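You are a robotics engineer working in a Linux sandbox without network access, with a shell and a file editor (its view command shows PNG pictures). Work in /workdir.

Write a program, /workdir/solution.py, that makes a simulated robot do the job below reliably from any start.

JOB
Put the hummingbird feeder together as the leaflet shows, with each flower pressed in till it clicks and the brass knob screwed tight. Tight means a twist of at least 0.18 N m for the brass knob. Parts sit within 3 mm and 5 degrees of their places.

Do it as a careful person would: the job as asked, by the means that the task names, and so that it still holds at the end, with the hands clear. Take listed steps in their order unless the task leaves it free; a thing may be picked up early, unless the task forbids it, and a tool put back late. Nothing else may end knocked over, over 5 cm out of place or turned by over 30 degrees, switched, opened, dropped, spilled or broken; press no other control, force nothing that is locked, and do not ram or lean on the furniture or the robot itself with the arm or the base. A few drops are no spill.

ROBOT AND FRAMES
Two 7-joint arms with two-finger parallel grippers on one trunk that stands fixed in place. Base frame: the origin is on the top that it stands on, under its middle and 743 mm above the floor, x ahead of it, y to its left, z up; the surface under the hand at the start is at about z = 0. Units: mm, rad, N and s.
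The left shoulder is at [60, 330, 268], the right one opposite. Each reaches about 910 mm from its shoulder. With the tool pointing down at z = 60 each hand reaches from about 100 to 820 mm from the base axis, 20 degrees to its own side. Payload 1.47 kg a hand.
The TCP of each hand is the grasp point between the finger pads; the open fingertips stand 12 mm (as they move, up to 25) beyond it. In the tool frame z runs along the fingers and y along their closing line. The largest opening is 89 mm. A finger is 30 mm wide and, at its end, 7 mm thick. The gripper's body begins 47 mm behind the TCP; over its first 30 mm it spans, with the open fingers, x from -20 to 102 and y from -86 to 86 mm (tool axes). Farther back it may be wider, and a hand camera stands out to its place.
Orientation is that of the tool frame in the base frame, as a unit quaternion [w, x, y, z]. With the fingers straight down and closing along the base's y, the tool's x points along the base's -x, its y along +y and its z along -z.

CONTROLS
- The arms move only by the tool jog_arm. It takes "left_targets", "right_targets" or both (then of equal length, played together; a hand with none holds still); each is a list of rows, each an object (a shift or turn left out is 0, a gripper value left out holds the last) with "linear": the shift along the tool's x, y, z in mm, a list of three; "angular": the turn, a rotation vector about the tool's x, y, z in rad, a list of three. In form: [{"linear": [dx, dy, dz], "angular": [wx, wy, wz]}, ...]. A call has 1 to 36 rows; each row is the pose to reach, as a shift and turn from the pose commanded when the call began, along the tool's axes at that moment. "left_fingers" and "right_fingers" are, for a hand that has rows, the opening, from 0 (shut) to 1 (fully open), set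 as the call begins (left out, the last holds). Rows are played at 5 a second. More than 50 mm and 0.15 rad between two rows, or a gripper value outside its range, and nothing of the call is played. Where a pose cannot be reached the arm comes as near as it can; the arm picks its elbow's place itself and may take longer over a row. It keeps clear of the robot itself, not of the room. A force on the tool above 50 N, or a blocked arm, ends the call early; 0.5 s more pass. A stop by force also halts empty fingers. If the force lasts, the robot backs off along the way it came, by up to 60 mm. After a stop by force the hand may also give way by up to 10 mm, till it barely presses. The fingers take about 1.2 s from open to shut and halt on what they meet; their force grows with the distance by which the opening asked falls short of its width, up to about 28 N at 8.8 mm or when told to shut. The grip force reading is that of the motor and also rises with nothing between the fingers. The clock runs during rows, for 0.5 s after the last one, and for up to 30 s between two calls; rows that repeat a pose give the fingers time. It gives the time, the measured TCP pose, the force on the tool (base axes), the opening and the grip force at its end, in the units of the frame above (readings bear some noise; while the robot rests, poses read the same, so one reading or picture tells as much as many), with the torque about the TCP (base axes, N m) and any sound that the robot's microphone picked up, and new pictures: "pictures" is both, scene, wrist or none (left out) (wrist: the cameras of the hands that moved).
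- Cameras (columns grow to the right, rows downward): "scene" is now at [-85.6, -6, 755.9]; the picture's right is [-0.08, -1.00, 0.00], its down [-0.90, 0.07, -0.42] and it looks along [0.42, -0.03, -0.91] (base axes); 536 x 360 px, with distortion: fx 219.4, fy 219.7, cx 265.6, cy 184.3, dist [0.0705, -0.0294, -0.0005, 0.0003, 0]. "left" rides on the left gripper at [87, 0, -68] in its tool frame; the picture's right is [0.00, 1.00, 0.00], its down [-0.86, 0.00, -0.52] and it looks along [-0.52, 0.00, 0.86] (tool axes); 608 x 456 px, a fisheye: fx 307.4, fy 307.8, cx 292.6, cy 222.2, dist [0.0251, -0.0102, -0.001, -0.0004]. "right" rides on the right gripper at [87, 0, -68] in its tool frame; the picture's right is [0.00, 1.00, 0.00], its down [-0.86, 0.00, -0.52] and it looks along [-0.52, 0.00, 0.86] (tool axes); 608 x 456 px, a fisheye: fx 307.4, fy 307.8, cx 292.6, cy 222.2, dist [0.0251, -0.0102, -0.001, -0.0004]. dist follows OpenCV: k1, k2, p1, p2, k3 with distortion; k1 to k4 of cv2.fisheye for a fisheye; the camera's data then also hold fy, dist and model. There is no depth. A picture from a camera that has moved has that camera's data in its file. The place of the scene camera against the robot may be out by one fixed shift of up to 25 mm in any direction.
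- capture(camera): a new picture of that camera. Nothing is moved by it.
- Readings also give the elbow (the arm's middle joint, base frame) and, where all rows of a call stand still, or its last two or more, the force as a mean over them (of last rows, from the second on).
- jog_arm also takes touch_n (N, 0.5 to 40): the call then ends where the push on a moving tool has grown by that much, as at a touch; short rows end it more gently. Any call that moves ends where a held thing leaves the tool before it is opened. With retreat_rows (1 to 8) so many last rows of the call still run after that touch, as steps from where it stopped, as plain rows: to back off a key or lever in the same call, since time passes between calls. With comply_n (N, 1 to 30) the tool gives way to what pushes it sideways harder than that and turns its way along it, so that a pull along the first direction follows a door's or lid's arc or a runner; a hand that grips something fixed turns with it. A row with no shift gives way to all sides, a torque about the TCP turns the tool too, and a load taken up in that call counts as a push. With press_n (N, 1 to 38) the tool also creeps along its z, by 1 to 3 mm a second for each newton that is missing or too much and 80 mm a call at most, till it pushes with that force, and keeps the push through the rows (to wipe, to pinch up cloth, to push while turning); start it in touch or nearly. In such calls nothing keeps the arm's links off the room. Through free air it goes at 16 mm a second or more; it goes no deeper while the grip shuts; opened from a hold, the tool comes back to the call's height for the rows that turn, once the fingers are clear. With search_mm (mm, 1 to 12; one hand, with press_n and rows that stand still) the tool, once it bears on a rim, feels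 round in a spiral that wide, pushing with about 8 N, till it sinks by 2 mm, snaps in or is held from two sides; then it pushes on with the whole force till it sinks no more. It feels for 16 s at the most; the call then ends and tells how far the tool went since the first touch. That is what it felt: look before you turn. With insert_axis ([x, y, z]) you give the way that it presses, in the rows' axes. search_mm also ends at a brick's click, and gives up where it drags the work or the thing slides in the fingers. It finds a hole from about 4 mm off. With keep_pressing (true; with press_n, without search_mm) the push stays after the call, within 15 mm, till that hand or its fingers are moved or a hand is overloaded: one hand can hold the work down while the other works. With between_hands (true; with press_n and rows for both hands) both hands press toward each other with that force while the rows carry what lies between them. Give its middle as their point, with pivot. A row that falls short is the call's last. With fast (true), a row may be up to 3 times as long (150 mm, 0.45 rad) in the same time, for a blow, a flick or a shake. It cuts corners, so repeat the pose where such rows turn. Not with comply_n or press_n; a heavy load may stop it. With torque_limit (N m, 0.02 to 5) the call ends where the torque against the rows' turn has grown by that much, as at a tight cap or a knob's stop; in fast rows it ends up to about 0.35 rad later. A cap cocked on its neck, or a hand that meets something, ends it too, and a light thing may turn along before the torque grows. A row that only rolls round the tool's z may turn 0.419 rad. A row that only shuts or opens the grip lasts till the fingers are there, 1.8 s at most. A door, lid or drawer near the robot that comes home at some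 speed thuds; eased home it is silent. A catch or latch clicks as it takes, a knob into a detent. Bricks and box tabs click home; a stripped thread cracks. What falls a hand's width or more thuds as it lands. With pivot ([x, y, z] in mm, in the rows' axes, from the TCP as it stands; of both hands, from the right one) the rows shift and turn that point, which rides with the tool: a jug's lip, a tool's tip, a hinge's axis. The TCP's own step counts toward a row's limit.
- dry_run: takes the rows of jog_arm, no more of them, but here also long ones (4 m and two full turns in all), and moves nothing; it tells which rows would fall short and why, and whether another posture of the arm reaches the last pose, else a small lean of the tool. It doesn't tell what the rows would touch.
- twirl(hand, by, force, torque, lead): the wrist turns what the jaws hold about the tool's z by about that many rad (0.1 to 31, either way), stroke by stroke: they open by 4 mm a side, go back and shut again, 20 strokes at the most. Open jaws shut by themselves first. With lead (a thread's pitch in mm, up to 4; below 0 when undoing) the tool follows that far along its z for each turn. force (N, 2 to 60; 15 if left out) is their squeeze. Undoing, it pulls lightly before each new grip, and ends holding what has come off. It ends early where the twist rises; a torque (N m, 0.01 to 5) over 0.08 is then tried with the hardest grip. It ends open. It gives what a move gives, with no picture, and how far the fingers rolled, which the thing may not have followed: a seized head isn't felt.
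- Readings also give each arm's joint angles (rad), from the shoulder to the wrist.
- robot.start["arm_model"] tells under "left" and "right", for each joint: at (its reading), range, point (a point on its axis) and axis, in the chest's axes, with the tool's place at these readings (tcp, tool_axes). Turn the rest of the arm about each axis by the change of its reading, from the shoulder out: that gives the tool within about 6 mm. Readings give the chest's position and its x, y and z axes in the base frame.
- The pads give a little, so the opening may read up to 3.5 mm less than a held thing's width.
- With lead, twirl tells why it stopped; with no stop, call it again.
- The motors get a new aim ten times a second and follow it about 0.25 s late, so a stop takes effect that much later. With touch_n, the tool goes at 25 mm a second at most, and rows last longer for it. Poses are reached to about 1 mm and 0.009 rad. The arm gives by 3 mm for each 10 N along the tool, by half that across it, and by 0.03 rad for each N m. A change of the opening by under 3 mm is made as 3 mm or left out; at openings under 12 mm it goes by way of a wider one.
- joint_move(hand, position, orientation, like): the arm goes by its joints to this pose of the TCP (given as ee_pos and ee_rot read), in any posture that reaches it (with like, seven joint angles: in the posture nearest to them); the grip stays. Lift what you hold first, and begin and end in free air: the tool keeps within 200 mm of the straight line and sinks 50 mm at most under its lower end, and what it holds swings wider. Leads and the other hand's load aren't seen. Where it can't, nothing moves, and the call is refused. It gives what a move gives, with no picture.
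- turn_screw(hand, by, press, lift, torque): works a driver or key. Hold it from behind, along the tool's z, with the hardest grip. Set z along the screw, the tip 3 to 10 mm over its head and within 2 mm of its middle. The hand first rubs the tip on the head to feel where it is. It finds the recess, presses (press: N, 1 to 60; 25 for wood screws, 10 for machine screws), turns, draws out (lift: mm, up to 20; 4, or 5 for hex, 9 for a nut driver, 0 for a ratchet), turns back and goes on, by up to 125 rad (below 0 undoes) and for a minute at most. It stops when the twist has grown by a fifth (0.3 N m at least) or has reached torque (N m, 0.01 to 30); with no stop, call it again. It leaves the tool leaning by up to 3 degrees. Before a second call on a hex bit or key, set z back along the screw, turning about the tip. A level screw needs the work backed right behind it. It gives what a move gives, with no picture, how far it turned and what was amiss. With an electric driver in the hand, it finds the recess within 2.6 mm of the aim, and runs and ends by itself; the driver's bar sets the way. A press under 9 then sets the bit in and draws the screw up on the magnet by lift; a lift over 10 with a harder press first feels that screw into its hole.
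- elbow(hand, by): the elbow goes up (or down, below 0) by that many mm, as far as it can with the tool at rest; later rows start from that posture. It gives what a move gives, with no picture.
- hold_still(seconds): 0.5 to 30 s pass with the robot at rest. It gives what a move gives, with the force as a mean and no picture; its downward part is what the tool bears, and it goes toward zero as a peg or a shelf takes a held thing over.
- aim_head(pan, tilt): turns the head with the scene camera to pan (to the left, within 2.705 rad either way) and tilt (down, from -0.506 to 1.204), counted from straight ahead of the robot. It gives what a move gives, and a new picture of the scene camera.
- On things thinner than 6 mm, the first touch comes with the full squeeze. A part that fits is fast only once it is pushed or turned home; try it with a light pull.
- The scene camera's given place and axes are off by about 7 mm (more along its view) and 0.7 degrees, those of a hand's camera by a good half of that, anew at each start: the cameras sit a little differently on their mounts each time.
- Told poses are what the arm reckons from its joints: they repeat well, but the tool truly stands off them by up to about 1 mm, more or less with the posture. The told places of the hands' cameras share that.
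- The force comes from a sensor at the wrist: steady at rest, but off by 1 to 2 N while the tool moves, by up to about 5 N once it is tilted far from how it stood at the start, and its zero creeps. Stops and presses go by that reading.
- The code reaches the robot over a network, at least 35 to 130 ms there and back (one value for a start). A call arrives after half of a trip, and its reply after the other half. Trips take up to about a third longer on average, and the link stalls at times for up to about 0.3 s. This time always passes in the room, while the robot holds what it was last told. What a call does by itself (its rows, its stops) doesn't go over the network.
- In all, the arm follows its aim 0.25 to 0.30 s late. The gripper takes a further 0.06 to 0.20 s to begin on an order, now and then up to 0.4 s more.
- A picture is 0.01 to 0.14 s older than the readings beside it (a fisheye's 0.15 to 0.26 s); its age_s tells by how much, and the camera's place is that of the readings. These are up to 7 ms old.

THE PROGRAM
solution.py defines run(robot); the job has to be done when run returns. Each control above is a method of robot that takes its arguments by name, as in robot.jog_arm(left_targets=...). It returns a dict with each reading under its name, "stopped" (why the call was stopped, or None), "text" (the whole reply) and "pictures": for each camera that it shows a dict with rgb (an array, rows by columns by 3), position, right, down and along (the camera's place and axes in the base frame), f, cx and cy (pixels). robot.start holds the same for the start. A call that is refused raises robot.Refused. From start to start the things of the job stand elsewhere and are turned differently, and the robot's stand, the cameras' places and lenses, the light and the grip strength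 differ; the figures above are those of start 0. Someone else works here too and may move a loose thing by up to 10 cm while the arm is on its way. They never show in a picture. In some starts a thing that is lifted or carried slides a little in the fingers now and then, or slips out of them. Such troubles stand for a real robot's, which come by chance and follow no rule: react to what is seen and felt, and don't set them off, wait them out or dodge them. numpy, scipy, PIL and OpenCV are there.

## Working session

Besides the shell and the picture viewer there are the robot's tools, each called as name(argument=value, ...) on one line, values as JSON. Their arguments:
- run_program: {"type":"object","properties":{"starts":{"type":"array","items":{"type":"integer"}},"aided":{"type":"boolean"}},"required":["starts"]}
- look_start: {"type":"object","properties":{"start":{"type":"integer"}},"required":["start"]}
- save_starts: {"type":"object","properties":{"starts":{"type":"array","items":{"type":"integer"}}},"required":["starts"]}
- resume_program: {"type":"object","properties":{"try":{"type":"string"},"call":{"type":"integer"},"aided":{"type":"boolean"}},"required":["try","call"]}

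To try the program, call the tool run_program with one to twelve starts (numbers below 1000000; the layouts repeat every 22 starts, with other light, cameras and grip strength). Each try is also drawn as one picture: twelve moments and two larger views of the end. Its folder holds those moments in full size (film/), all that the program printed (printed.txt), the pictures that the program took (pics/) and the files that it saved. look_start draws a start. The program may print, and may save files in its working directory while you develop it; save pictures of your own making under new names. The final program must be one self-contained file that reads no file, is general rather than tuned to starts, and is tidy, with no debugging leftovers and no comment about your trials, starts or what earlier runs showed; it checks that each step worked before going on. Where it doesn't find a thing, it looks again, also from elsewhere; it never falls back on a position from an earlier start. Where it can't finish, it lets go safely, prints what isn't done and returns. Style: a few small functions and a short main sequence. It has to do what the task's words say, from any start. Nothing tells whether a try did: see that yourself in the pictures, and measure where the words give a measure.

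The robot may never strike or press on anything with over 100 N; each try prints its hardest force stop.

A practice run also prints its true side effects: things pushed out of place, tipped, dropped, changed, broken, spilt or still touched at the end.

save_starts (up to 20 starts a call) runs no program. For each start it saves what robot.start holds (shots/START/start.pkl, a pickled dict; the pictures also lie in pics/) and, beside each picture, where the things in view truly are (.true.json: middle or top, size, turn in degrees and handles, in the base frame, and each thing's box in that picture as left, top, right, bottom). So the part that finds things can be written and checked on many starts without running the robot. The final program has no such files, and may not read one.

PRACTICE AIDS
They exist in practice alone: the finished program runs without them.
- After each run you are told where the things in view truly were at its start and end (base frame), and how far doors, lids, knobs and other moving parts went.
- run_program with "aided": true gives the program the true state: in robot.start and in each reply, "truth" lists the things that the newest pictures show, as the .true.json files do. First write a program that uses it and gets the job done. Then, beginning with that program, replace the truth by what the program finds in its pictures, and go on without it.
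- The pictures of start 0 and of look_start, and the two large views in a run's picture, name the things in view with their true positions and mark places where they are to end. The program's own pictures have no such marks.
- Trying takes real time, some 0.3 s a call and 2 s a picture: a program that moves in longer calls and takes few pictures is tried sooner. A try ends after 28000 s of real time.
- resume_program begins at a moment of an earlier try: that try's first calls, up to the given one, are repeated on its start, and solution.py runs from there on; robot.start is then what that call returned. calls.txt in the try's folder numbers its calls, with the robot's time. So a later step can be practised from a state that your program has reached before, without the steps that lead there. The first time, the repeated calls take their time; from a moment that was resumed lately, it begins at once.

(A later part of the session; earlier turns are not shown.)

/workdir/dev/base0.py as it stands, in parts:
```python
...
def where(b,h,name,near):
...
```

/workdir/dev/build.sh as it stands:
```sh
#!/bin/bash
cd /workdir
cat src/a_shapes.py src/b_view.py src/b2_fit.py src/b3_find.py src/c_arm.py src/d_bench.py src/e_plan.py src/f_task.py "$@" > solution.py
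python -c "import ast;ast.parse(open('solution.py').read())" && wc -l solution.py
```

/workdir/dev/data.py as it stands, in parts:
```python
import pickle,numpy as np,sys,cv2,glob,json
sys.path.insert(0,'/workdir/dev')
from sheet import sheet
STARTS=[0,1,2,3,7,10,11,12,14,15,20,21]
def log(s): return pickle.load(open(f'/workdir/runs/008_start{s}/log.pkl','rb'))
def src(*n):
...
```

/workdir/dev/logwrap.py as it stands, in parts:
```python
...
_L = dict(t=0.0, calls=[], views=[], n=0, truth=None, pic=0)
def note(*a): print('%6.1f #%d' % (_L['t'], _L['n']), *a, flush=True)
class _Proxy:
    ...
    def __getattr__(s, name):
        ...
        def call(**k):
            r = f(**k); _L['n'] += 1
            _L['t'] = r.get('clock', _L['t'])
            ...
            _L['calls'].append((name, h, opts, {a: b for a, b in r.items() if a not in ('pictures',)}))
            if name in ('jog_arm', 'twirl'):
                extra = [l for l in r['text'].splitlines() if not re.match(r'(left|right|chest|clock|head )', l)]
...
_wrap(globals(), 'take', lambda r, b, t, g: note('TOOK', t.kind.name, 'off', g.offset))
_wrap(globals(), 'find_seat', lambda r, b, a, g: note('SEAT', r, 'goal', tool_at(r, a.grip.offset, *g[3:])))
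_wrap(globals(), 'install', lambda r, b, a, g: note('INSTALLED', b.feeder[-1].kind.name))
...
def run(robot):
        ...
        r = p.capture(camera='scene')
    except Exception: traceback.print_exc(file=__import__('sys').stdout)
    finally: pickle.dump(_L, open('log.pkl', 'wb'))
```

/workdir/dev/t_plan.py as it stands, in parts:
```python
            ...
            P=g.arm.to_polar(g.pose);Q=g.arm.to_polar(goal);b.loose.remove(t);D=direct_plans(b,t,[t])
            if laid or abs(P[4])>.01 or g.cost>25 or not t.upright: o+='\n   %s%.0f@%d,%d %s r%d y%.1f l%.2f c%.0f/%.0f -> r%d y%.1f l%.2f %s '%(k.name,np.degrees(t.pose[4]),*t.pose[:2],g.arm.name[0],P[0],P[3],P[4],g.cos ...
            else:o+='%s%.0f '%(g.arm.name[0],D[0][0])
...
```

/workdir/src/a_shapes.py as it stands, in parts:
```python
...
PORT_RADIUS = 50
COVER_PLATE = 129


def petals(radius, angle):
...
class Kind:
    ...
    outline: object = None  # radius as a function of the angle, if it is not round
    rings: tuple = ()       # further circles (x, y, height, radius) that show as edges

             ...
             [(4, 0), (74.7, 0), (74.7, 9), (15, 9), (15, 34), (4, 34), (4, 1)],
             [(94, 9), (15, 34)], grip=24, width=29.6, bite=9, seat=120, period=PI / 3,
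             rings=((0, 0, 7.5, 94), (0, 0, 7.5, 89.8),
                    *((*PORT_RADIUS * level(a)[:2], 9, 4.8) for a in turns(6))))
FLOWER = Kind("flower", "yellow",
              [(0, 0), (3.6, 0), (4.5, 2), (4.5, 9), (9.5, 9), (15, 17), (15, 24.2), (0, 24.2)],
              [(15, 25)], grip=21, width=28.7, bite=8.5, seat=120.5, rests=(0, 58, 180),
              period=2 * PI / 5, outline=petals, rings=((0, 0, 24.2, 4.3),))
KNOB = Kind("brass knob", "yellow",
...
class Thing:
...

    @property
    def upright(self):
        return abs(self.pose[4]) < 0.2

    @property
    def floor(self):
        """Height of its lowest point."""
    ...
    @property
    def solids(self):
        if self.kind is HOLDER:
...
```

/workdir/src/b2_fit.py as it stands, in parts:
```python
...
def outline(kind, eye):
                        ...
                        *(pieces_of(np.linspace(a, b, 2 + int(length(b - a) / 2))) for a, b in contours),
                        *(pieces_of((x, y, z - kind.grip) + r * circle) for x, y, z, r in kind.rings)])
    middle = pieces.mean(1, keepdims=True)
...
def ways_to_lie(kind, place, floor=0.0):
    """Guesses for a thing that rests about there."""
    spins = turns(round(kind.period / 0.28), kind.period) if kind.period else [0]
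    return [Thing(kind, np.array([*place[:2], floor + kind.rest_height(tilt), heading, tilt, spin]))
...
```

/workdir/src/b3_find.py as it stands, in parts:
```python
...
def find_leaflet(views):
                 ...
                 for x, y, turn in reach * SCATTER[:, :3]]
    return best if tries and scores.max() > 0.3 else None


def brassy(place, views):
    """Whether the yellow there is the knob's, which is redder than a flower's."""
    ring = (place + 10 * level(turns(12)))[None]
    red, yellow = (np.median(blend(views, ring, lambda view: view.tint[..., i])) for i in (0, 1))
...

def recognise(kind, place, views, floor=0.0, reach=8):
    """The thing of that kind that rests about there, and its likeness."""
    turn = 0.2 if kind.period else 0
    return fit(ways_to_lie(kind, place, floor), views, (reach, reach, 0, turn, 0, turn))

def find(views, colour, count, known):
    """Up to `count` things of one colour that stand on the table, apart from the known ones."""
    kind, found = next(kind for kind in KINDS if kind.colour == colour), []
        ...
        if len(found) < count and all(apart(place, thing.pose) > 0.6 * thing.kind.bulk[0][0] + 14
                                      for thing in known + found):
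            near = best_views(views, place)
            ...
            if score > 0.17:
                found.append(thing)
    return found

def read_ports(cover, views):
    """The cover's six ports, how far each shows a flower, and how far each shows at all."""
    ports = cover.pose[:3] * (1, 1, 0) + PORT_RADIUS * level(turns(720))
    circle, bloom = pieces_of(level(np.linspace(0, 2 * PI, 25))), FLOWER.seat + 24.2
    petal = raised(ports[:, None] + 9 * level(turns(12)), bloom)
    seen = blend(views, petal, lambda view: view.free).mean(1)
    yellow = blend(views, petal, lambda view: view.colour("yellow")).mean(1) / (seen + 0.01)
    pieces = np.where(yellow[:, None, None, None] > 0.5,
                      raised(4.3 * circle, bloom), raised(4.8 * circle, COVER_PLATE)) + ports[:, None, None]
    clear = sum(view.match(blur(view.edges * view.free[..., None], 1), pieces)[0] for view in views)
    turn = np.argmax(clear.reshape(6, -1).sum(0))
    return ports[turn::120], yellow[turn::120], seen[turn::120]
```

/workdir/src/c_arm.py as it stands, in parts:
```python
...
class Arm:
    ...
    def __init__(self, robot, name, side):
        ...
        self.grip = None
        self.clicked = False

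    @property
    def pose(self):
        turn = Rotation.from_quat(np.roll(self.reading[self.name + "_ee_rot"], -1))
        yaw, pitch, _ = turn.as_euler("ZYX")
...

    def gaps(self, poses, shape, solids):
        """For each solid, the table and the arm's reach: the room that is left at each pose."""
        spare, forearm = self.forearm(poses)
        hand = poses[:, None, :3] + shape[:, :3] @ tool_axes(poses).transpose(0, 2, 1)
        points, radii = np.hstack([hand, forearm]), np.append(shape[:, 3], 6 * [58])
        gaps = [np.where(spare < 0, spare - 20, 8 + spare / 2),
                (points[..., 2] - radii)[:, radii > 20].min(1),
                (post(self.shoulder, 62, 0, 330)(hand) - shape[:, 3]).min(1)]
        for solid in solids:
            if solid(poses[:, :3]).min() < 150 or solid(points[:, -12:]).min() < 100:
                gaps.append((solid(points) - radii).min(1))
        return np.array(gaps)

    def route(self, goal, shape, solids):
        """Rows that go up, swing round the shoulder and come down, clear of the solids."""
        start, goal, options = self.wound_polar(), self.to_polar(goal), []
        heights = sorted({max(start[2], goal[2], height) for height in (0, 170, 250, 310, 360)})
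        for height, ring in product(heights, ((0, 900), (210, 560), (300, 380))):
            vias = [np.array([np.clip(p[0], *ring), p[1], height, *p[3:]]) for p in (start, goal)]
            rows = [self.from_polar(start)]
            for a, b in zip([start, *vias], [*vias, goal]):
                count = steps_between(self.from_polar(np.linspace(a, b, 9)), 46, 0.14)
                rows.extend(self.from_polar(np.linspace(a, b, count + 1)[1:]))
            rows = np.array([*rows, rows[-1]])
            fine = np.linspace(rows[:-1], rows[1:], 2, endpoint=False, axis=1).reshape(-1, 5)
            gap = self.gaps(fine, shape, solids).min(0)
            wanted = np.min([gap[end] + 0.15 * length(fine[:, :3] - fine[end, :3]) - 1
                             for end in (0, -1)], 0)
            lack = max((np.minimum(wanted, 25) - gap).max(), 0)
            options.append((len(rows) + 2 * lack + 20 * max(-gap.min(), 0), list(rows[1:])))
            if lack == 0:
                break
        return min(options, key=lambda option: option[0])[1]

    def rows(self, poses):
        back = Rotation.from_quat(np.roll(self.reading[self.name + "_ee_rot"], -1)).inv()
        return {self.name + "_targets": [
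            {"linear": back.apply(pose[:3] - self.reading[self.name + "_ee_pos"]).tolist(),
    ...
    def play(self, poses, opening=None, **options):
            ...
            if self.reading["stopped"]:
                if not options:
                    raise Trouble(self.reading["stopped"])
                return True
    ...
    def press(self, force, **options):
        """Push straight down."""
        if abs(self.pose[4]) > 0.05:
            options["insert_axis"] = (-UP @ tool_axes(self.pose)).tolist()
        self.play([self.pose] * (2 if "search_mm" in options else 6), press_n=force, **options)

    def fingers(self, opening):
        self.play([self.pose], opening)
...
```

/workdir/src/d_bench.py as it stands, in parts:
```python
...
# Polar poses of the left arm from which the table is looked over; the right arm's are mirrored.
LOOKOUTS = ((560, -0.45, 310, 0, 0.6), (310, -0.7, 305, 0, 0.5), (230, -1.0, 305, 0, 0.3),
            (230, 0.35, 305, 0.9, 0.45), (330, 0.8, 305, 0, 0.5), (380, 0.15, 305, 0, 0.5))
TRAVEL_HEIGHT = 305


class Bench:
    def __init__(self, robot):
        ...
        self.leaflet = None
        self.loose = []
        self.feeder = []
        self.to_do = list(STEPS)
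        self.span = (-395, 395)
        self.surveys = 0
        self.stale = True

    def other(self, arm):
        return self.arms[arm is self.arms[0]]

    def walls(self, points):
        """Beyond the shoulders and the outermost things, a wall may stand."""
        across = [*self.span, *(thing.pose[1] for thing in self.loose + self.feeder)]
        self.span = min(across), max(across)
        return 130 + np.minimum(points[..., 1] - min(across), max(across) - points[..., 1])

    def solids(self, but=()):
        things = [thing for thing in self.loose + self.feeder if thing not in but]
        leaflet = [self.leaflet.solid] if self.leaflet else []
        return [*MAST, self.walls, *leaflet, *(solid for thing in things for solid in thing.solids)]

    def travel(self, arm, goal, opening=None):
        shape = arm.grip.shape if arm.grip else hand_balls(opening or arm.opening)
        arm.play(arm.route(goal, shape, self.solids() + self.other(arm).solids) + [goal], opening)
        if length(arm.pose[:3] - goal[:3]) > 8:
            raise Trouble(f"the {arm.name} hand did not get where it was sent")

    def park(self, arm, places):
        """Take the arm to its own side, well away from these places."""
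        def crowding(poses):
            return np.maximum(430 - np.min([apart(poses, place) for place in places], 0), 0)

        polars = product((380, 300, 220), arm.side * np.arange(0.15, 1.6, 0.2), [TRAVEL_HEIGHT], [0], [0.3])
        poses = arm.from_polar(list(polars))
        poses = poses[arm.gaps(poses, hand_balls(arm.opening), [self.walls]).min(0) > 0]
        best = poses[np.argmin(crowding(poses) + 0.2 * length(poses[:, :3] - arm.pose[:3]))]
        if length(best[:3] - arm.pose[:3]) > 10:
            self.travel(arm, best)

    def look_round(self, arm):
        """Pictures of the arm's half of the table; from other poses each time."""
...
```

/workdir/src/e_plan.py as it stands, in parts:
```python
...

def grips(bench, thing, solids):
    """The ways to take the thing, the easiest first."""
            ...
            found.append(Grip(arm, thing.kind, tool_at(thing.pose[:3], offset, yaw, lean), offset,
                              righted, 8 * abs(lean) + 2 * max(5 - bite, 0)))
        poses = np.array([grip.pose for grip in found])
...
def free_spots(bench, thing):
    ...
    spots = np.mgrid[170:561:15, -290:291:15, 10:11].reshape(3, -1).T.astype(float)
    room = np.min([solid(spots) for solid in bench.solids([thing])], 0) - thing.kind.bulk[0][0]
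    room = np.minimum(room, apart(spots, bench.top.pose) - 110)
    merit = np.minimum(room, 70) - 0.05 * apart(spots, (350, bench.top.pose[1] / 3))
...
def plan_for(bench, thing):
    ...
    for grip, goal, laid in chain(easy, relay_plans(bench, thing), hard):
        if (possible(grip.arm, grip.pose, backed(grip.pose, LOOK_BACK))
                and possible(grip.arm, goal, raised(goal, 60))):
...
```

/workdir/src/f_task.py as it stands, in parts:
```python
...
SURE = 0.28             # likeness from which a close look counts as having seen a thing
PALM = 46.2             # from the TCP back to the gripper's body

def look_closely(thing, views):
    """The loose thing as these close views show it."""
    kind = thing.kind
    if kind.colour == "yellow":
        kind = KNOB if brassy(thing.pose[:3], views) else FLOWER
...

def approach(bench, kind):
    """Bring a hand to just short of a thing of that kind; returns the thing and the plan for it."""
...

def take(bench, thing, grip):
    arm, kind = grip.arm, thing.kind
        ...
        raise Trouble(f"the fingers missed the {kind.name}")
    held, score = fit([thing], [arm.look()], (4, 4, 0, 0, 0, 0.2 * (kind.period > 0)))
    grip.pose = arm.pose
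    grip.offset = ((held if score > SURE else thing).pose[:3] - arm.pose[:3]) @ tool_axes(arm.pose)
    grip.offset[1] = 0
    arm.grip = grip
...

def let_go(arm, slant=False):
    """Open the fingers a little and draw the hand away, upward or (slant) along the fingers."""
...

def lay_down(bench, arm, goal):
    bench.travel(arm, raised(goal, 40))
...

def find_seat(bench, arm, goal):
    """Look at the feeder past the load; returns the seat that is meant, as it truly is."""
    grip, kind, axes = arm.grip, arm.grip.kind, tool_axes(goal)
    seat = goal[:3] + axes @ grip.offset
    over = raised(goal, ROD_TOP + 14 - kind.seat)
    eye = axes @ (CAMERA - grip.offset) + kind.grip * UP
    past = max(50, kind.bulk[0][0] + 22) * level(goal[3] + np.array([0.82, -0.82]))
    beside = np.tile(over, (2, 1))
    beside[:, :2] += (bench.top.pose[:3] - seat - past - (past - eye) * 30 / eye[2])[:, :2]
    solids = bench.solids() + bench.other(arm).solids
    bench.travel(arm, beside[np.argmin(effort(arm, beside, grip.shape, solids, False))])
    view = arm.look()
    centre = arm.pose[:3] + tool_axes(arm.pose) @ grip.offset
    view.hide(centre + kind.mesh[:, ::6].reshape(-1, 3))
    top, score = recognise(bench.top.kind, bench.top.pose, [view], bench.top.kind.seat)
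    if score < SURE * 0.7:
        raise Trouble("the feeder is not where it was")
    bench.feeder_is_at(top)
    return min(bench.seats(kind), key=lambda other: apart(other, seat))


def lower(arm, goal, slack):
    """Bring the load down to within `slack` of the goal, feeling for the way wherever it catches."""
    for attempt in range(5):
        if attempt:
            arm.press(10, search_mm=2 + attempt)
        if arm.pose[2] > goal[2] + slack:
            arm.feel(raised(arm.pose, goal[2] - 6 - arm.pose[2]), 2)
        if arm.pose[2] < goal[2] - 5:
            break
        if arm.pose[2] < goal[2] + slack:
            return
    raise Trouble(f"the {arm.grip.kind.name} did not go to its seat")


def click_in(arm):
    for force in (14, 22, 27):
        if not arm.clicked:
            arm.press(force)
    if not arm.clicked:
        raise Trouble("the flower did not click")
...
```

View /workdir/v/a.png

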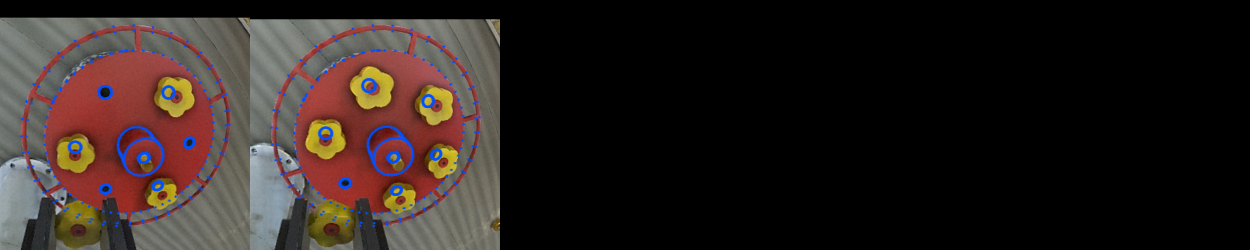

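```bash
cd /workdir; export OMP_NUM_THREADS=1; cat > v/t.py <<'E'
exec(open('/workdir/dev/env.py').read())
ims=[]
for s in (2,10,11,20):
    l=L(10,s)
    for i,e in enumerate(l['views']):
        c=[t for t in e['truth'] if t['name']=='feeder flower' and 30<t['tilt']<150 and length(t['centre']-backed(e['q'],-90)[:3])<25]
        if not c: continue
        c=c[0];v=V(l,i);t,sc=recognise(FLOWER,backed(e['q'],-92),[v]);d=t.pose[:2]-c['centre'][:2]
        print(s,i,'lean %.2f'%e['q'][4],c['centre'],c['yaw'],c['size'],t.pose,'%.2f'%sc,'by centre %.2f'%np.arctan2(d[1],d[0]))
        ims.append(draw(v,[t],size=200,half=48))
save(ims,6)
E
python v/t.py; W=150 dev/lg 10 11 140 170 | grep -v dry
```

```text
2 51 lean 0.75 [333.0, 209.0, 10.0] -1.0 [29.0, 28.0, 25.0] [330.79 216.05  14.84   2.06   1.01   0.88] 0.57 by centre 1.87
2 52 lean 0.50 [333.0, 209.0, 10.0] -1.0 [29.0, 28.0, 25.0] [330.34 215.47  14.84   2.01   1.01   0.88] 0.54 by centre 1.96
10 50 lean -0.45 [423.0, 310.0, 10.0] 142.0 [29.0, 28.0, 25.0] [430.77 309.43  14.84   5.71   1.01   0.34] 0.61 by centre -0.07
10 59 lean -0.45 [423.0, 310.0, 10.0] 142.0 [29.0, 28.0, 25.0] [431.1  310.19  14.84   5.66   1.01   0.39] 0.58 by centre 0.02
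10 60 lean -0.45 [423.0, 310.0, 10.0] 142.0 [29.0, 28.0, 25.0] [431.34 309.44  14.84   5.7    1.01   0.33] 0.61 by centre -0.07
11 33 lean -0.45 [332.0, -96.0, 10.0] -104.0 [29.0, 28.0, 25.0] [337.23 -99.01  14.84   0.09   1.01   0.83] 0.65 by centre -0.52
11 56 lean 0.49 [328.0, -99.0, 10.0] -109.0 [29.0, 28.0, 25.0] [ 330.36 -105.13   14.84    4.96    1.01    0.55] 0.57 by centre -1.20
20 52 lean 0.00 [351.0, -25.0, 10.0] 26.0 [29.0, 28.0, 25.0] [350.52 -18.08  14.84   1.66   1.01   0.73] 0.44 by centre 1.64
20 53 lean 0.75 [351.0, -25.0, 10.0] 26.0 [29.0, 28.0, 25.0] [350.57 -15.61  21.     0.05   0.     0.32] 0.52 by centre 1.62
20 54 lean 1.01 [351.0, -25.0, 10.0] 26.0 [29.0, 28.0, 25.0] [350.07 -18.28  14.84   1.3    1.01   0.35] 0.59 by centre 1.71
20 64 lean -0.45 [363.0, -28.0, 10.0] 16.0 [29.0, 28.0, 25.0] [363.89 -20.91  14.84   1.85   1.01   0.94] 0.60 by centre 1.45
20 65 lean -0.45 [363.0, -28.0, 10.0] 16.0 [29.0, 28.0, 25.0] [364.29 -20.89  14.84   2.22   1.01   0.78] 0.62 by centre 1.39
 215.3 #123 r 1 fingers=0.42 [218.1 -338. 153.2] F [-2.7 -1.3 12.9] w 34.4 
 216.5 #124 r 3 [217.6 -336.8 216.4] F [0.2 0.3 0.1] w 36.9 
 216.5 #125 fit flower [217.79 -337.25 142.16 0. 0. 0.15] 0.68 v [29] TRUE [217.0, -338.0, 134.0] tilt 0 yaw -117.0
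 216.5 #125 INSTALLED flower
 216.5 #127 PLAN flower [455.21 21.77 3.2 -0.14 3.14 0.67] left [501.21 -0.66 26.2 0. 0.01] off [-0.25 0. 23.] -> [509.37 -1.01 25.76 0.52 1.08] RELAY
 220.6 #128 r 15 [188.1 -509.4 304.5] F [0.2 0.3 0.5] w 36.9 
 225.6 #129 l 22 fingers=0.46 [454.4 21.9 96.4] F [0. 0.1 0.1] w 40.5 
 225.6 #130 fit flower [455.86 22.22 3.2 0.09 3.14 0.96] 0.54 v [30] TRUE [456.0, 21.0, 13.0] tilt 180 yaw -175.0
 227.3 #131 l 2 [456.1 22.5 75.5] F [0. 0.1 0.1] w 40.5 
 230.5 #132 l 13 touch_n=4 [455.8 23.1 26.6] F [0. 0.1 -0.2] w 40.5 
 231.9 #133 l 1 fingers=0.0 [455.5 22. 26.9] F [-0.1 0. 0.3] w 28.3 
 231.9 #134 fit flower [455.72 22.08 3.2 0.09 3.14 0.96] 0.54 v [31] TRUE [457.0, 21.0, 13.0] tilt 179 yaw -175.0
 231.9 #134 TOOK flower off [-0.14 0. 23.7]
 235.6 #135 l 11 [332.3 -100.3 64.6] F [1.2 -3.9 0.7] w 28.3 
 237.8 #136 l 8 touch_n=3 [332.6 -100.3 33.3] F [1.2 -4. 0.8] w 28.3 
 240.2 #137 l 8 touch_n=3 [332.3 -101.5 25.2] F [1.3 -4.1 1.4] w 28.3 STOP8 touch 
 241.6 #138 l 1 fingers=0.42 [332.2 -100.5 25.] F [1.3 -4. 0.8] w 36.9 
 242.9 #139 l 3 [289.6 -79.1 50.4] F [1.3 -4. 0.7] w 36.9 
 242.9 #142 PLAN flower [350. -110. 14.84 -0.49 1.01 0.] right [371.64 0.61 32.42 -1.09 -0.45] off [-8. 0. 23.39] -> [200.52 -0.11 165.56 -1.02 0.56] 
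 248.3 #143 l 22 [274.6 362.6 304.8] F [0.7 -0.6 0.5] w 36.9 
 252.9 #144 r 20 fingers=0.46 [391.2 -132.1 95.3] F [0.2 0.2 0.5] w 40.9 
 252.9 #145 fit flower [338.35 -99.78 14.84 -0.07 1.01 0.92] 0.65 v [32] TRUE [332.0, -96.0, 10.0] tilt 58 yaw -104.0
 252.9 #148 PLAN flower [338.35 -99.78 14.84 -0.07 1.01 0.92] right [374. 0.66 32.42 -0.73 -0.45] off [-8. 0. 23.39] -> [200.52 -0.11 165.56 -1.02 0.5
 255.4 #149 r 6 fingers=0.46 [385.8 -102.7 95.5] F [0.3 -0.2 0.6] w 40.9 
 255.4 #150 fit flower [337.54 -99.4 14.84 -0.06 1.01 0.94] 0.67 v [32, 33] TRUE [332.0, -96.0, 10.0] tilt 58 yaw -104.0
 257.2 #151 r 2 [376.8 -101.7 78.] F [0. 0.2 0.5] w 40.9 
 260.4 #152 r 13 touch_n=4 [354.6 -100.8 31.2] F [0.3 0.4 0.6] w 40.9 
 261.2 #153 r 1 fingers=0.0 [356.7 -101.2 32.5] F [0.8 -0.4 4.1] w 16.7 
Looking again, because the fingers missed the flower.
```

View /workdir/v/a.png

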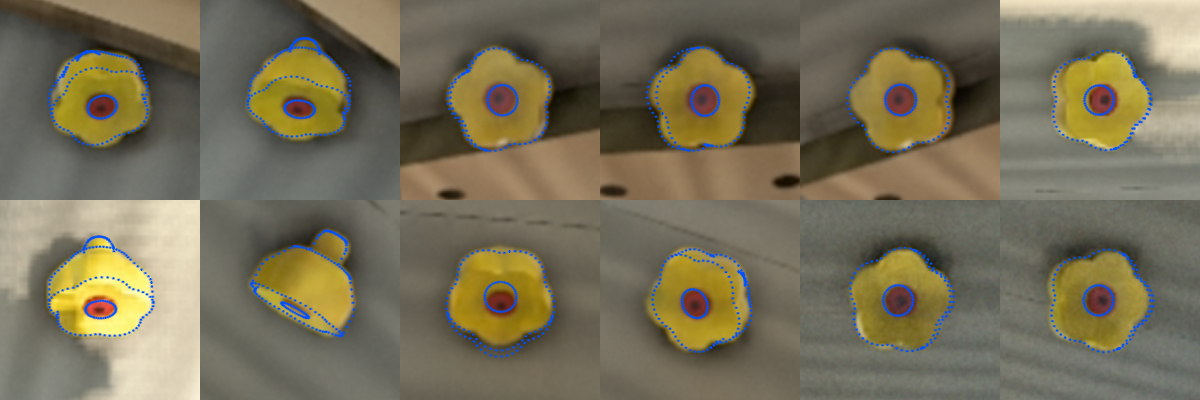

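```bash
cd /workdir; cat > dev/ed.py <<'E'
def ed(f,*pairs):
    p='/workdir/'+f;s=open(p).read()
    for a,b in zip(pairs[::2],pairs[1::2]):
        if isinstance(a,tuple):
            i=s.index(a[0]);j=s.index(a[1],i+1) if a[1] else len(s);s=s[:i]+b+s[j:]
        else:
            assert s.count(a)==1,(f,a,s.count(a));s=s.replace(a,b)
    open(p,'w').write(s)
E
cat > v/e.py <<'E'
exec(open('/workdir/dev/ed.py').read())
ed('src/a_shapes.py',
 ('             [(94, 9), (15, 34)], grip=24','FLOWER = Kind'),'''             [(94, 9), (15, 34)], grip=24, width=29.6, bite=11, seat=120,
             rings=((7.5, 94), (7.5, 89.8)))
''',
 'rings=((0, 0, 24.2, 4.3),))','rings=((24.2, 4.3),))','bite=8.5','bite=11.5',
 'further circles (x, y, height, radius)','further circles (height, radius)',
 'COVER_PLATE = 129\n','COVER_PLATE = 129\nFLOWER_TOP = 144.7\n',
 '''    @property
    def floor(self):''','''    @property
    def tipped(self):
        return 0.2 <= self.pose[4] < 3

    @property
    def floor(self):''')
ed('src/b2_fit.py','*(pieces_of((x, y, z - kind.grip) + r * circle) for x, y, z, r in kind.rings)])','*(pieces_of(raised(r * circle, z - kind.grip)) for z, r in kind.rings)])',
 ('    spins = turns(round',None),'''    spins = turns(round(kind.period / 0.6), kind.period) if kind.period else [0]
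    return [Thing(kind, np.array([*place[:2], floor + kind.rest_height(tilt), heading, tilt, spin]))
            for tilt in np.radians(kind.rests)
            for heading in turns(12 if 0 < tilt < PI else 1) for spin in spins]


''')
ed('src/b3_find.py',
 ('    ring = (place + 10 *','def recognise'),'''    disc = place + np.array([4, 7, 10])[:, None, None] * level(turns(12))
    red, yellow = (blend(views, disc, lambda view: view.tint[..., i]) for i in (0, 1))
    clearest = yellow >= np.median(yellow)
    return np.median(red[clearest]) > 0.205 * max(np.median(yellow[clearest]), 0.6)


''',
 ('    turn = 0.2 if kind','def find(views'),'''    return fit(ways_to_lie(kind, place, floor), views, (reach, reach, 0, 0.25, 0, 0.3))


''',
 ('\ndef read_ports',None),'''def read_ports(cover, views):
    """The cover's turn, and for each port whether it shows a flower and whether it shows at all."""
    ports = cover.pose[:3] * (1, 1, 0) + PORT_RADIUS * level(cover.pose[5] - PI / 6 + turns(720))
    petals = raised(ports[:, None] + 9 * level(turns(12)), FLOWER_TOP)
    seen = blend(views, petals, lambda view: view.free).mean(1)
    filled = blend(views, petals, lambda view: view.colour("yellow")).mean(1) > 0.3 * seen
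    circle = pieces_of(level(np.linspace(0, 2 * PI, 25)))
    eye, hole = raised(4.3 * circle, FLOWER_TOP), raised(4.8 * circle, COVER_PLATE)
    pieces = ports[:, None, None] + np.where(filled[:, None, None, None], eye, hole)
    clear = sum(view.match(blur(view.edges * view.free[..., None], 1), pieces)[0] for view in views)
    best = np.argmax(clear.reshape(6, -1).sum(0))
    return cover.pose[5] - PI / 6 + turns(720)[best], filled[best::120], seen[best::120] > 0.5


''')
ed('src/c_arm.py',
 '''        self.clicked = False

    @property
    def pose''','''        self.clicked = False
        self.elbow_room = 500

    @property
    def pose''',
 ('    def gaps(self','    def rows(self'),'''    def gaps(self, poses, shape, solids):
        """The room left at each pose: in reach, beside the elbow, over the table, to each solid."""
        spare, forearm = self.forearm(poses)
        hand = poses[:, None, :3] + shape[:, :3] @ tool_axes(poses).transpose(0, 2, 1)
        points, radii = np.hstack([hand, forearm[:, :4]]), np.append(shape[:, 3], 4 * [58])
        elbow = self.side * forearm[:, -1, 1] + 60 + 80 * np.cos(self.to_polar(poses)[:, 1])
        gaps = [np.where(spare < 0, spare, 8 + spare / 2),
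                np.maximum(20 + (self.elbow_room - elbow) / 5, 1),
                (points[..., 2] - radii)[:, radii > 20].min(1),
                (post(self.shoulder, 66, 0, 330)(hand) - shape[:, 3]).min(1)]
        for solid in solids:
            if solid(poses[:, :3]).min() < 150 or solid(points[:, -10:]).min() < 100:
                gaps.append((solid(points) - radii).min(1))
        return np.array(gaps)

    def route(self, goal, shape, solids):
        """Rows that go up, swing round the shoulder and come down, clear of the solids."""
        start, goal, options = self.wound_polar(), self.to_polar(goal), []
        for height, pull in product((90, 160, 230, 300, 360), (0, 0.12, 0.45, 1)):
            vias = [np.array([p[0] + pull * (400 - p[0]), p[1], max(p[2], height), *p[3:]])
                    for p in (start, goal)]
            rows = [self.from_polar(start)]
            for a, b in zip([start, *vias], [*vias, goal]):
                count = steps_between(self.from_polar(np.linspace(a, b, 9)), 32 if self.grip else 45, 0.135)
                rows.extend(self.from_polar(np.linspace(a, b, count + 1)[1:]))
            rows = np.array([*rows, rows[-1]])
            fine = np.linspace(rows[:-1], rows[1:], 2, endpoint=False, axis=1).reshape(-1, 5)
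            gaps = self.gaps(fine, shape, solids)
            wanted = np.min([gaps[:, end, None] + 0.15 * length(fine[:, :3] - fine[end, :3]) - 2
                             for end in (0, -1)], 0)
            lack = np.maximum(np.minimum(wanted, 25) - gaps, 0)
            options.append((len(rows) + (lack * np.where(gaps < 5, 5, 1)).max(1).sum(), list(rows[1:])))
            if not lack.any():
                break
        return min(options, key=lambda option: option[0])[1]

''',
 '''                if not options:
''','''                if not options and "held thing left" not in self.reading["stopped"]:
''',
 '''        """Push straight down."""''','''        """Push straight down; with a search, tells whether a hole was found."""''',
 '        self.play([self.pose] * (2 if','        return self.play([self.pose] * (2 if',
 '''    def fingers(self''','''    def raise_elbow(self):
        """Bring the elbow back to the top if it has strayed to the side."""
        stray = self.forearm(self.pose[None])[1][0, -1] - self.reading[self.name + "_elbow"]
        if length(stray) > 80 and stray[2] > 5:
            self.reading = self.robot.elbow(hand=self.name, by=float(stray[2]))

    def fingers(self''')
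ed('src/d_bench.py',
 ('LOOKOUTS = ','TRAVEL_HEIGHT'),'''LOOKOUTS = ((560, -0.45, 310, 0, 0.6), (410, -1.1, 305, 0.3, 0), (420, -0.6, 305, 0.3, 0.1),
            (380, 0.15, 305, 0, 0.5), (230, 0.35, 305, 0.9, 0.45), (330, 0.8, 305, 0, 0.5))
''',
 'TRAVEL_HEIGHT = 305\n','TRAVEL_HEIGHT = 305\nSURE = 0.28             # likeness from which a thing counts as seen\n',
 ('        self.to_do = list(STEPS)','    def other'),'''        self.clicks = 0
        self.tight = False
        self.span = (0, 0)
        self.surveys = 0
        self.stale = True

    @property
    def to_do(self):
        return () if self.tight else STEPS[max(len(self.feeder) - 1, 0):]

    @property
    def top(self):
        """The uppermost part on the rod."""
        return self.feeder[:4][-1]

''',
 ('        across = [*self.span','    def solids'),'''        right, left = min(self.span[0], -395), max(self.span[1], 395)
        return 130 + np.minimum(points[..., 1] - right, left - points[..., 1])

''',
 ('        arm.play(arm.route(','        if length(arm.pose[:3] - goal'),'''        berth = [post(foot.pose, 130, 100, ROD_TOP - 15) for foot in self.feeder[:1] if arm.grip]
        rows = arm.route(goal, shape, self.solids() + self.other(arm).solids + berth) + [goal]
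        for stretch in np.array_split(rows, 1 + len(rows) // 14):
            arm.play(stretch, opening)
            arm.raise_elbow()
''',
 ('        self.loose = []\n        for colour',None),'''        self.loose = []
        for colour in ("red", "green", "copper", "yellow", "wood"):
            count = sum(kind.colour == colour for kind in (HOLDER, *self.to_do))
            for thing, score in find(views, colour, count, self.feeder + self.loose):
                self.loose.append(thing)
                if score > SURE:
                    self.span = min(self.span[0], thing.pose[1]), max(self.span[1], thing.pose[1])
        for arm in self.arms:
            arm.elbow_room = max(500, 380 + abs(self.span[arm.side > 0]))
        self.stale = len(self.loose) <= len(self.to_do) and self.surveys < 2

    def find_feeder(self, views):
        if len(self.feeder) < 3:
            places = [foot.pose[:3] for foot, _ in find(views, "stone", 1, [])]
        else:
            places = patches(views, self.top.kind.colour, 75, self.top.kind.seat + 10)[:2]
        for place in [thing.pose[:3].copy() for thing in self.feeder[:1]] + list(places):
            self.feeder = self.feeder or ways_to_lie(FOOT, place)
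            if self.check_feeder(best_views(views, place), place):
                return
        raise Trouble("the feeder was not found")

    def check_feeder(self, views, place):
        """Note exactly where the feeder stands and what sits on it; tells whether it is about there."""
        top, score = recognise(self.top.kind, place, views, self.top.kind.seat)
        if len(self.feeder) < 4:
            added, clear = recognise(self.to_do[0], place, views, self.to_do[0].seat)
            if clear > SURE:
                self.feeder.append(added)
                top, score = added, clear
        if score < 0.7 * SURE:
            return False
        for thing in self.feeder[:4]:
            thing.pose[:2] = top.pose[:2]
        if top.kind is COVER:
            before = self.filled
            self.top.pose[5], filled, seen = read_ports(self.top, views)
            self.feeder[4:] = [Thing(FLOWER, np.append(port, (0, 0, 0)))
                               for port in self.ports[np.where(seen, filled, before)]]
        return True

    @property
    def ports(self):
        """The grip points of flowers that sit in the cover."""
        around = PORT_RADIUS * level(self.top.pose[5] + turns(6))
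        return raised(self.top.pose[:3] * (1, 1, 0) + around, FLOWER.seat + FLOWER.grip)

    @property
    def filled(self):
        return np.array([any(apart(port, f.pose) < 25 for f in self.feeder[4:]) for port in self.ports])

    def seats(self, kind):
        """Where the grip point of the next thing of that kind may end."""
        if kind is FLOWER:
            return self.ports[~self.filled]
        return raised(self.top.pose[None, :3] * (1, 1, 0), kind.seat + kind.grip)


''')
ed('src/b3_find.py','apart from the known ones."""','other than the known ones,\n    each with its likeness."""',
 'for thing in known + found):','for thing in known + [t for t, _ in found]):','found.append(thing)','found.append((thing, score))')
ed('src/e_plan.py',
 ('    kind = thing.kind\n    stances','def grips'),'''    kind, x = thing.kind, np.arange(-8.0, 8.5)
    room = thing.pose[2] - thing.floor - 1.2
    stances = [] if thing.upright else [(lean, room)]
    stances += [(righted, kind.bite + thing.tipped)] if abs(righted) < 1.2 else []
    bites = np.min([(room - 15 * abs(np.sin(a)) - x * np.sin(a)) / np.cos(a) for a, room in stances], 0)
    best = np.argmax(bites - 0.03 * x ** 2)
    return np.array([x[best], 0, fingertip(kind.width) - bites[best]]), bites[best]


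''',
 '8 * abs(lean) + 2 * max(5 - bite, 0)','8 * abs(lean) + 4 * max(min(kind.bite, 7) - bite, 0)',
 '''    room = np.min([solid(spots) for solid in bench.solids([thing])], 0) - thing.kind.bulk[0][0]
''','''    solids = bench.solids([thing]) + [post(arm.shoulder, 130, 0, 330) for arm in bench.arms]
    room = np.min([solid(spots) for solid in solids], 0) - thing.kind.bulk[0][0]
''',
 '''        if (possible(grip.arm, grip.pose,''','''        if (grip.arm, *grip.pose) not in checked and len(checked) < 40:
            bench.park(bench.other(grip.arm), np.linspace(thing.pose[:3], goal[:3], 4))
        if (possible(grip.arm, grip.pose,''')
ed('src/f_task.py',
 ('SURE = ','PALM'),'',
 ('def approach','def take'),'''def side_view(bench, arm, thing):
    """A close view across a tipped thing, which shows the way that it points."""
    poses = np.array([backed([*thing.pose[:3], thing.pose[3] + turn, lean], LOOK_BACK + 25)
                      for turn in (-2, -1.3, 1.3, 2) for lean in (-0.3, 0, 0.5)])
    costs = effort(arm, poses, hand_balls(OPEN), bench.solids(), True)
    bench.travel(arm, poses[np.argmin(costs)], OPEN)
    return arm.look()


def approach(bench, kind):
    """Bring a hand to just short of a thing of that kind; returns the thing and the plan for it."""
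    for _ in range(8):
        choice = [thing for thing in bench.loose if thing.kind is kind and bench.walls(thing.pose) > 50]
        if not choice:
            break
        thing = min(choice, key=lambda t: (not t.upright, apart(t.pose, bench.top.pose)))
        grip, goal, laid = plan_for(bench, thing)
        views = [side_view(bench, grip.arm, thing)] if thing.tipped else []
        bench.travel(grip.arm, backed(grip.pose, LOOK_BACK), kind.width + PLAY)
        seen = bench.loose[bench.loose.index(thing)] = look_closely(thing, views + [grip.arm.look()])
        turn = wrap(seen.pose[3] - thing.pose[3]) * seen.tipped
        if seen.kind is kind and abs(seen.pose[4] - thing.pose[4]) < 0.2 and abs(turn) < 0.3:
            grip.pose = tool_at(seen.pose[:3], grip.offset, grip.pose[3] + turn, grip.pose[4])
            return seen, grip, goal, laid
    raise Trouble(f"no {kind.name} was found")


''',
 ('    held, score = fit([thing]','    grip.offset[1] = 0'),'''    grip.pose = arm.pose
    grip.offset = (thing.pose[:3] - arm.pose[:3]) @ tool_axes(arm.pose)
''',
 ('def find_seat',None),'''def find_seat(bench, arm, goal):
    """Look at the feeder past the load; returns the goal as it has to be."""
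    grip, kind, axes = arm.grip, arm.grip.kind, tool_axes(goal)
    seat, eye = goal[:3] + axes @ grip.offset, axes @ (CAMERA - grip.offset) + kind.grip * UP
    sides = np.array([0.82, -0.82, 1.25, -1.25, 1.7, -1.7])
    past = max(50, kind.bulk[0][0] + 22) * level(goal[3] + sides)
    beside = np.tile(raised(goal, ROD_TOP + 16 - kind.seat), (len(sides), 1))
    beside[:, :2] += (bench.top.pose[:3] - seat - past - (past - eye) * 30 / eye[2])[:, :2]
    costs = effort(arm, beside, grip.shape, bench.solids() + bench.other(arm).solids, False)
    costs += 10 * abs(sides) + np.maximum(130 + kind.bulk[0][0] - apart(beside, arm.shoulder), 0)
    bench.travel(arm, beside[np.argmin(costs)])
    view = arm.look()
    view.hide(view.from_tool(grip.offset) + kind.mesh[:, ::6].reshape(-1, 3))
    if not bench.check_feeder([view], bench.top.pose) or bench.to_do[0] is not kind:
        raise Trouble("the feeder is not as it was")
    return tool_at(min(bench.seats(kind), key=lambda other: apart(other, seat)), grip.offset, *goal[3:])


def lower(arm, height, slack):
    """Bring the tool down to within `slack` of that height, feeling for the hole wherever the
    load catches; tells whether it got there."""
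    for _ in range(4):
        if not arm.feel(raised(arm.pose, height - 6 - arm.pose[2]), 2):
            return False
        if arm.pose[2] < height + slack:
            return True
        if not arm.press(10, search_mm=4):
            return False
        if arm.pose[2] < height + slack + SAG:
            return True
    return False


def insert(bench, arm, goal):
    """Set the load into its seat; returns the seat."""
    kind = arm.grip.kind
    entry = (COVER_PLATE if kind is FLOWER else ROD_TOP) - kind.seat
    for _ in range(2):
        goal = find_seat(bench, arm, goal)
        above = raised(goal, arm.pose[2] - goal[2])
        arm.move(above)
        arm.move(raised(goal, entry + 12))
        if lower(arm, ROD_TOP - PALM if kind is MOAT else goal[2], 10 if kind is KNOB else 4):
            return goal[:3] + tool_axes(goal) @ arm.grip.offset
        if arm.feel(raised(arm.pose, above[2] - arm.pose[2]), 5, force=10):
            let_go(arm)
            break
    raise Trouble(f"the {kind.name} did not go into its seat")


def click_in(arm, seat):
    """Push the flower home with the shut fingertips; tells whether it clicked or was already home."""
    yaw, lean = arm.pose[3:]
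    edge = np.array([15 * np.sign(lean) * (abs(lean) > 0.1), 0, 0])
    home = tool_at(np.append(seat[:2], FLOWER_TOP), fingertip(0) * UP - edge, yaw, lean)
    arm.move(raised(home, 12), 0)
    if not arm.feel(raised(home, -4), 2) or arm.pose[2] > home[2] + 9:
        raise Trouble("the flower does not stand in its port")
    for force in (16, 24, 32):
        if not arm.clicked:
            arm.press(force)
    if not arm.clicked:
        arm.move(raised(home, 20))
        arm.feel(raised(home, -4), 1.5)
    is_home = arm.clicked or arm.pose[2] < home[2] + 2
    arm.move(raised(arm.pose, 30))
    return is_home


def screw_tight(arm):
    """Turn the knob until the wrist feels the torque; tells whether it then sits on the cover."""
    arm.grip, start = None, arm.pose[2]
    for _ in range(5):
        arm.reading = arm.robot.twirl(hand=arm.name, by=25, force=25, torque=0.25, lead=1.25)
        if "rose to the torque asked for" in arm.reading["text"]:
            return True
    return False


def install(bench, arm, goal):
    kind, count, arm.clicked = arm.grip.kind, len(bench.feeder), False
    seat = insert(bench, arm, goal)
    tight = kind is KNOB and screw_tight(arm)
    let_go(arm, 26)
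    if kind is FLOWER:
        bench.clicks += click_in(arm, seat)
    arm.move(raised(arm.pose, ROD_TOP + 65 - arm.pose[2]), OPEN)
    views = [arm.look()]
    bench.check_feeder(views, bench.top.pose)
    if kind is KNOB:
        knob, score = fit(ways_to_lie(KNOB, seat, KNOB.seat)[:1], views, (1, 1, 7, 0, 0, 0))
        bench.tight = tight and score > SURE and knob.floor < KNOB.seat + 3
    if len(bench.feeder) == count and not bench.tight:
        raise Trouble(f"the {kind.name} is not home")


# ---------------------------------------------------------------- the main sequence

def advance(bench):
    """Take the next part and fit it, or lay it down where it is easier to take."""
    thing, grip, goal, laid = approach(bench, bench.to_do[0])
    take(bench, thing, grip)
    if laid:
        lay_down(bench, grip.arm, goal)
        bench.loose.append(laid)
    else:
        install(bench, grip.arm, goal)


def free_hands(bench):
    """Put back what a hand still holds, and draw the hands clear."""
    for arm in bench.arms:
        if arm.grip:
            lay_down(bench, arm, arm.grip.pose)
        elif arm.pose[2] < ROD_TOP + 40:
            let_go(arm)


def run(robot):
    bench = Bench(robot)
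    for _ in range(40):
        try:
            if bench.stale:
                free_hands(bench)
                bench.survey()
            elif bench.to_do:
                advance(bench)
        except (Trouble, robot.Refused) as trouble:
            print(f"Looking again, because {trouble}.")
            bench.stale = True
    free_hands(bench)
    for arm in bench.arms:
        bench.park(arm, [thing.pose for thing in bench.feeder] or [(200, 0)])
    print("Not done: " + ", ".join(kind.name for kind in bench.to_do) if bench.to_do else "Done.")
''',
 ('def let_go','def lay_down'),'''def let_go(arm, by=LOOK_BACK, slant=False):
    """Open the fingers a little and draw the hand away, upward or (slant) along the fingers."""
    arm.grip = None
    arm.fingers(arm.opening + 10)
    arm.move(backed(arm.pose, by) if slant else raised(arm.pose, by))


''','PALM = 46.2 ','SAG = 7                 # how far a load may have slid down in the fingers\nPALM = 46.2 ')
ed('dev/logwrap.py',
 "def note(*a): print('%6.1f #%d' % (_L['t'], _L['n']), *a, flush=True)","""_F = open('dev.txt', 'w'); _print = print; _T0 = time.time(); _troubles = []
def note(*a): _print('%6.1f #%d' % (_L['t'], _L['n']), *a, flush=True, file=_F)
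def print(s):
    note(s); _print('%d: %s' % (_L['t'], s[:110])); _troubles.append(s)
    if len(_troubles) > 5: raise RuntimeError('too many troubles')""",
 "            r = f(**k); _L['n'] += 1","            if _L['t'] > 1100 or _L['n'] > 900 or time.time() - _T0 > 3000: raise RuntimeError('time guard')\n            r = f(**k); _L['n'] += 1",
 "if name in ('jog_arm', 'twirl'):","if name == 'elbow': note('   . elbow', k, _L['calls'][-2][3].get(h + '_elbow'), r[h + '_elbow'], r['stopped'])\n            if name in ('jog_arm', 'twirl'):",
 "note('SEAT', r, 'goal', tool_at(r, a.grip.offset, *g[3:]))","note('SEAT goal', r)",
 "traceback.print_exc(file=__import__('sys').stdout)","note(traceback.format_exc()); _print(traceback.format_exc()[-400:])",
 "finally: pickle","finally: _print('real %d s' % (time.time() - _T0)); pickle")
E
python v/e.py && dev/build.sh dev/logwrap.py; export OMP_NUM_THREADS=1
python - <<'E'
exec(open('/workdir/dev/ed.py').read())
ed('dev/t_plan.py',"    return b\n","""    b.park=lambda *a:0;Y=[t.pose[1] for t in T];b.span=min(Y),max(Y)
    for arm in b.arms: arm.elbow_room = max(500, 380 + abs(b.span[arm.side > 0]))
    return b
""","if laid or abs(P[4])>.01 or g.cost>25 or not t.upright","if laid or abs(P[4])>.3 or g.cost>25 or not t.upright","c%.0f/%.0f ->","c%.0f/%.0f %s ->","D[0][0] if D else -1,","D[0][0] if D else -1,g.offset[::2].round(),")
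E
(python dev/t_plan.py 0 1 2 3 4 5 6 7 8 9 10 > v/p1.txt 2>&1 &  python dev/t_plan.py 11 12 13 14 15 16 17 18 19 20 21 > v/p2.txt 2>&1; wait); cat v/p1.txt v/p2.txt
```

```text
1298 solution.py
Traceback (most recent call last):
  File "/workdir/dev/t_plan.py", line 31, in <module>
    try:g,goal,laid=plan_for(b,t)
                    ~~~~~~~~^^^^^
  File "<string>", line 1011, in plan_for
  File "<string>", line 952, in direct_plans
  File "<string>", line 928, in grips
NameError: name 'kind' is not defined. Did you mean: 'Kind'?
Traceback (most recent call last):
  File "/workdir/dev/t_plan.py", line 31, in <module>
    try:g,goal,laid=plan_for(b,t)
                    ~~~~~~~~^^^^^
  File "<string>", line 1011, in plan_for
  File "<string>", line 952, in direct_plans
  File "<string>", line 928, in grips
NameError: name 'kind' is not defined. Did you mean: 'Kind'?
```

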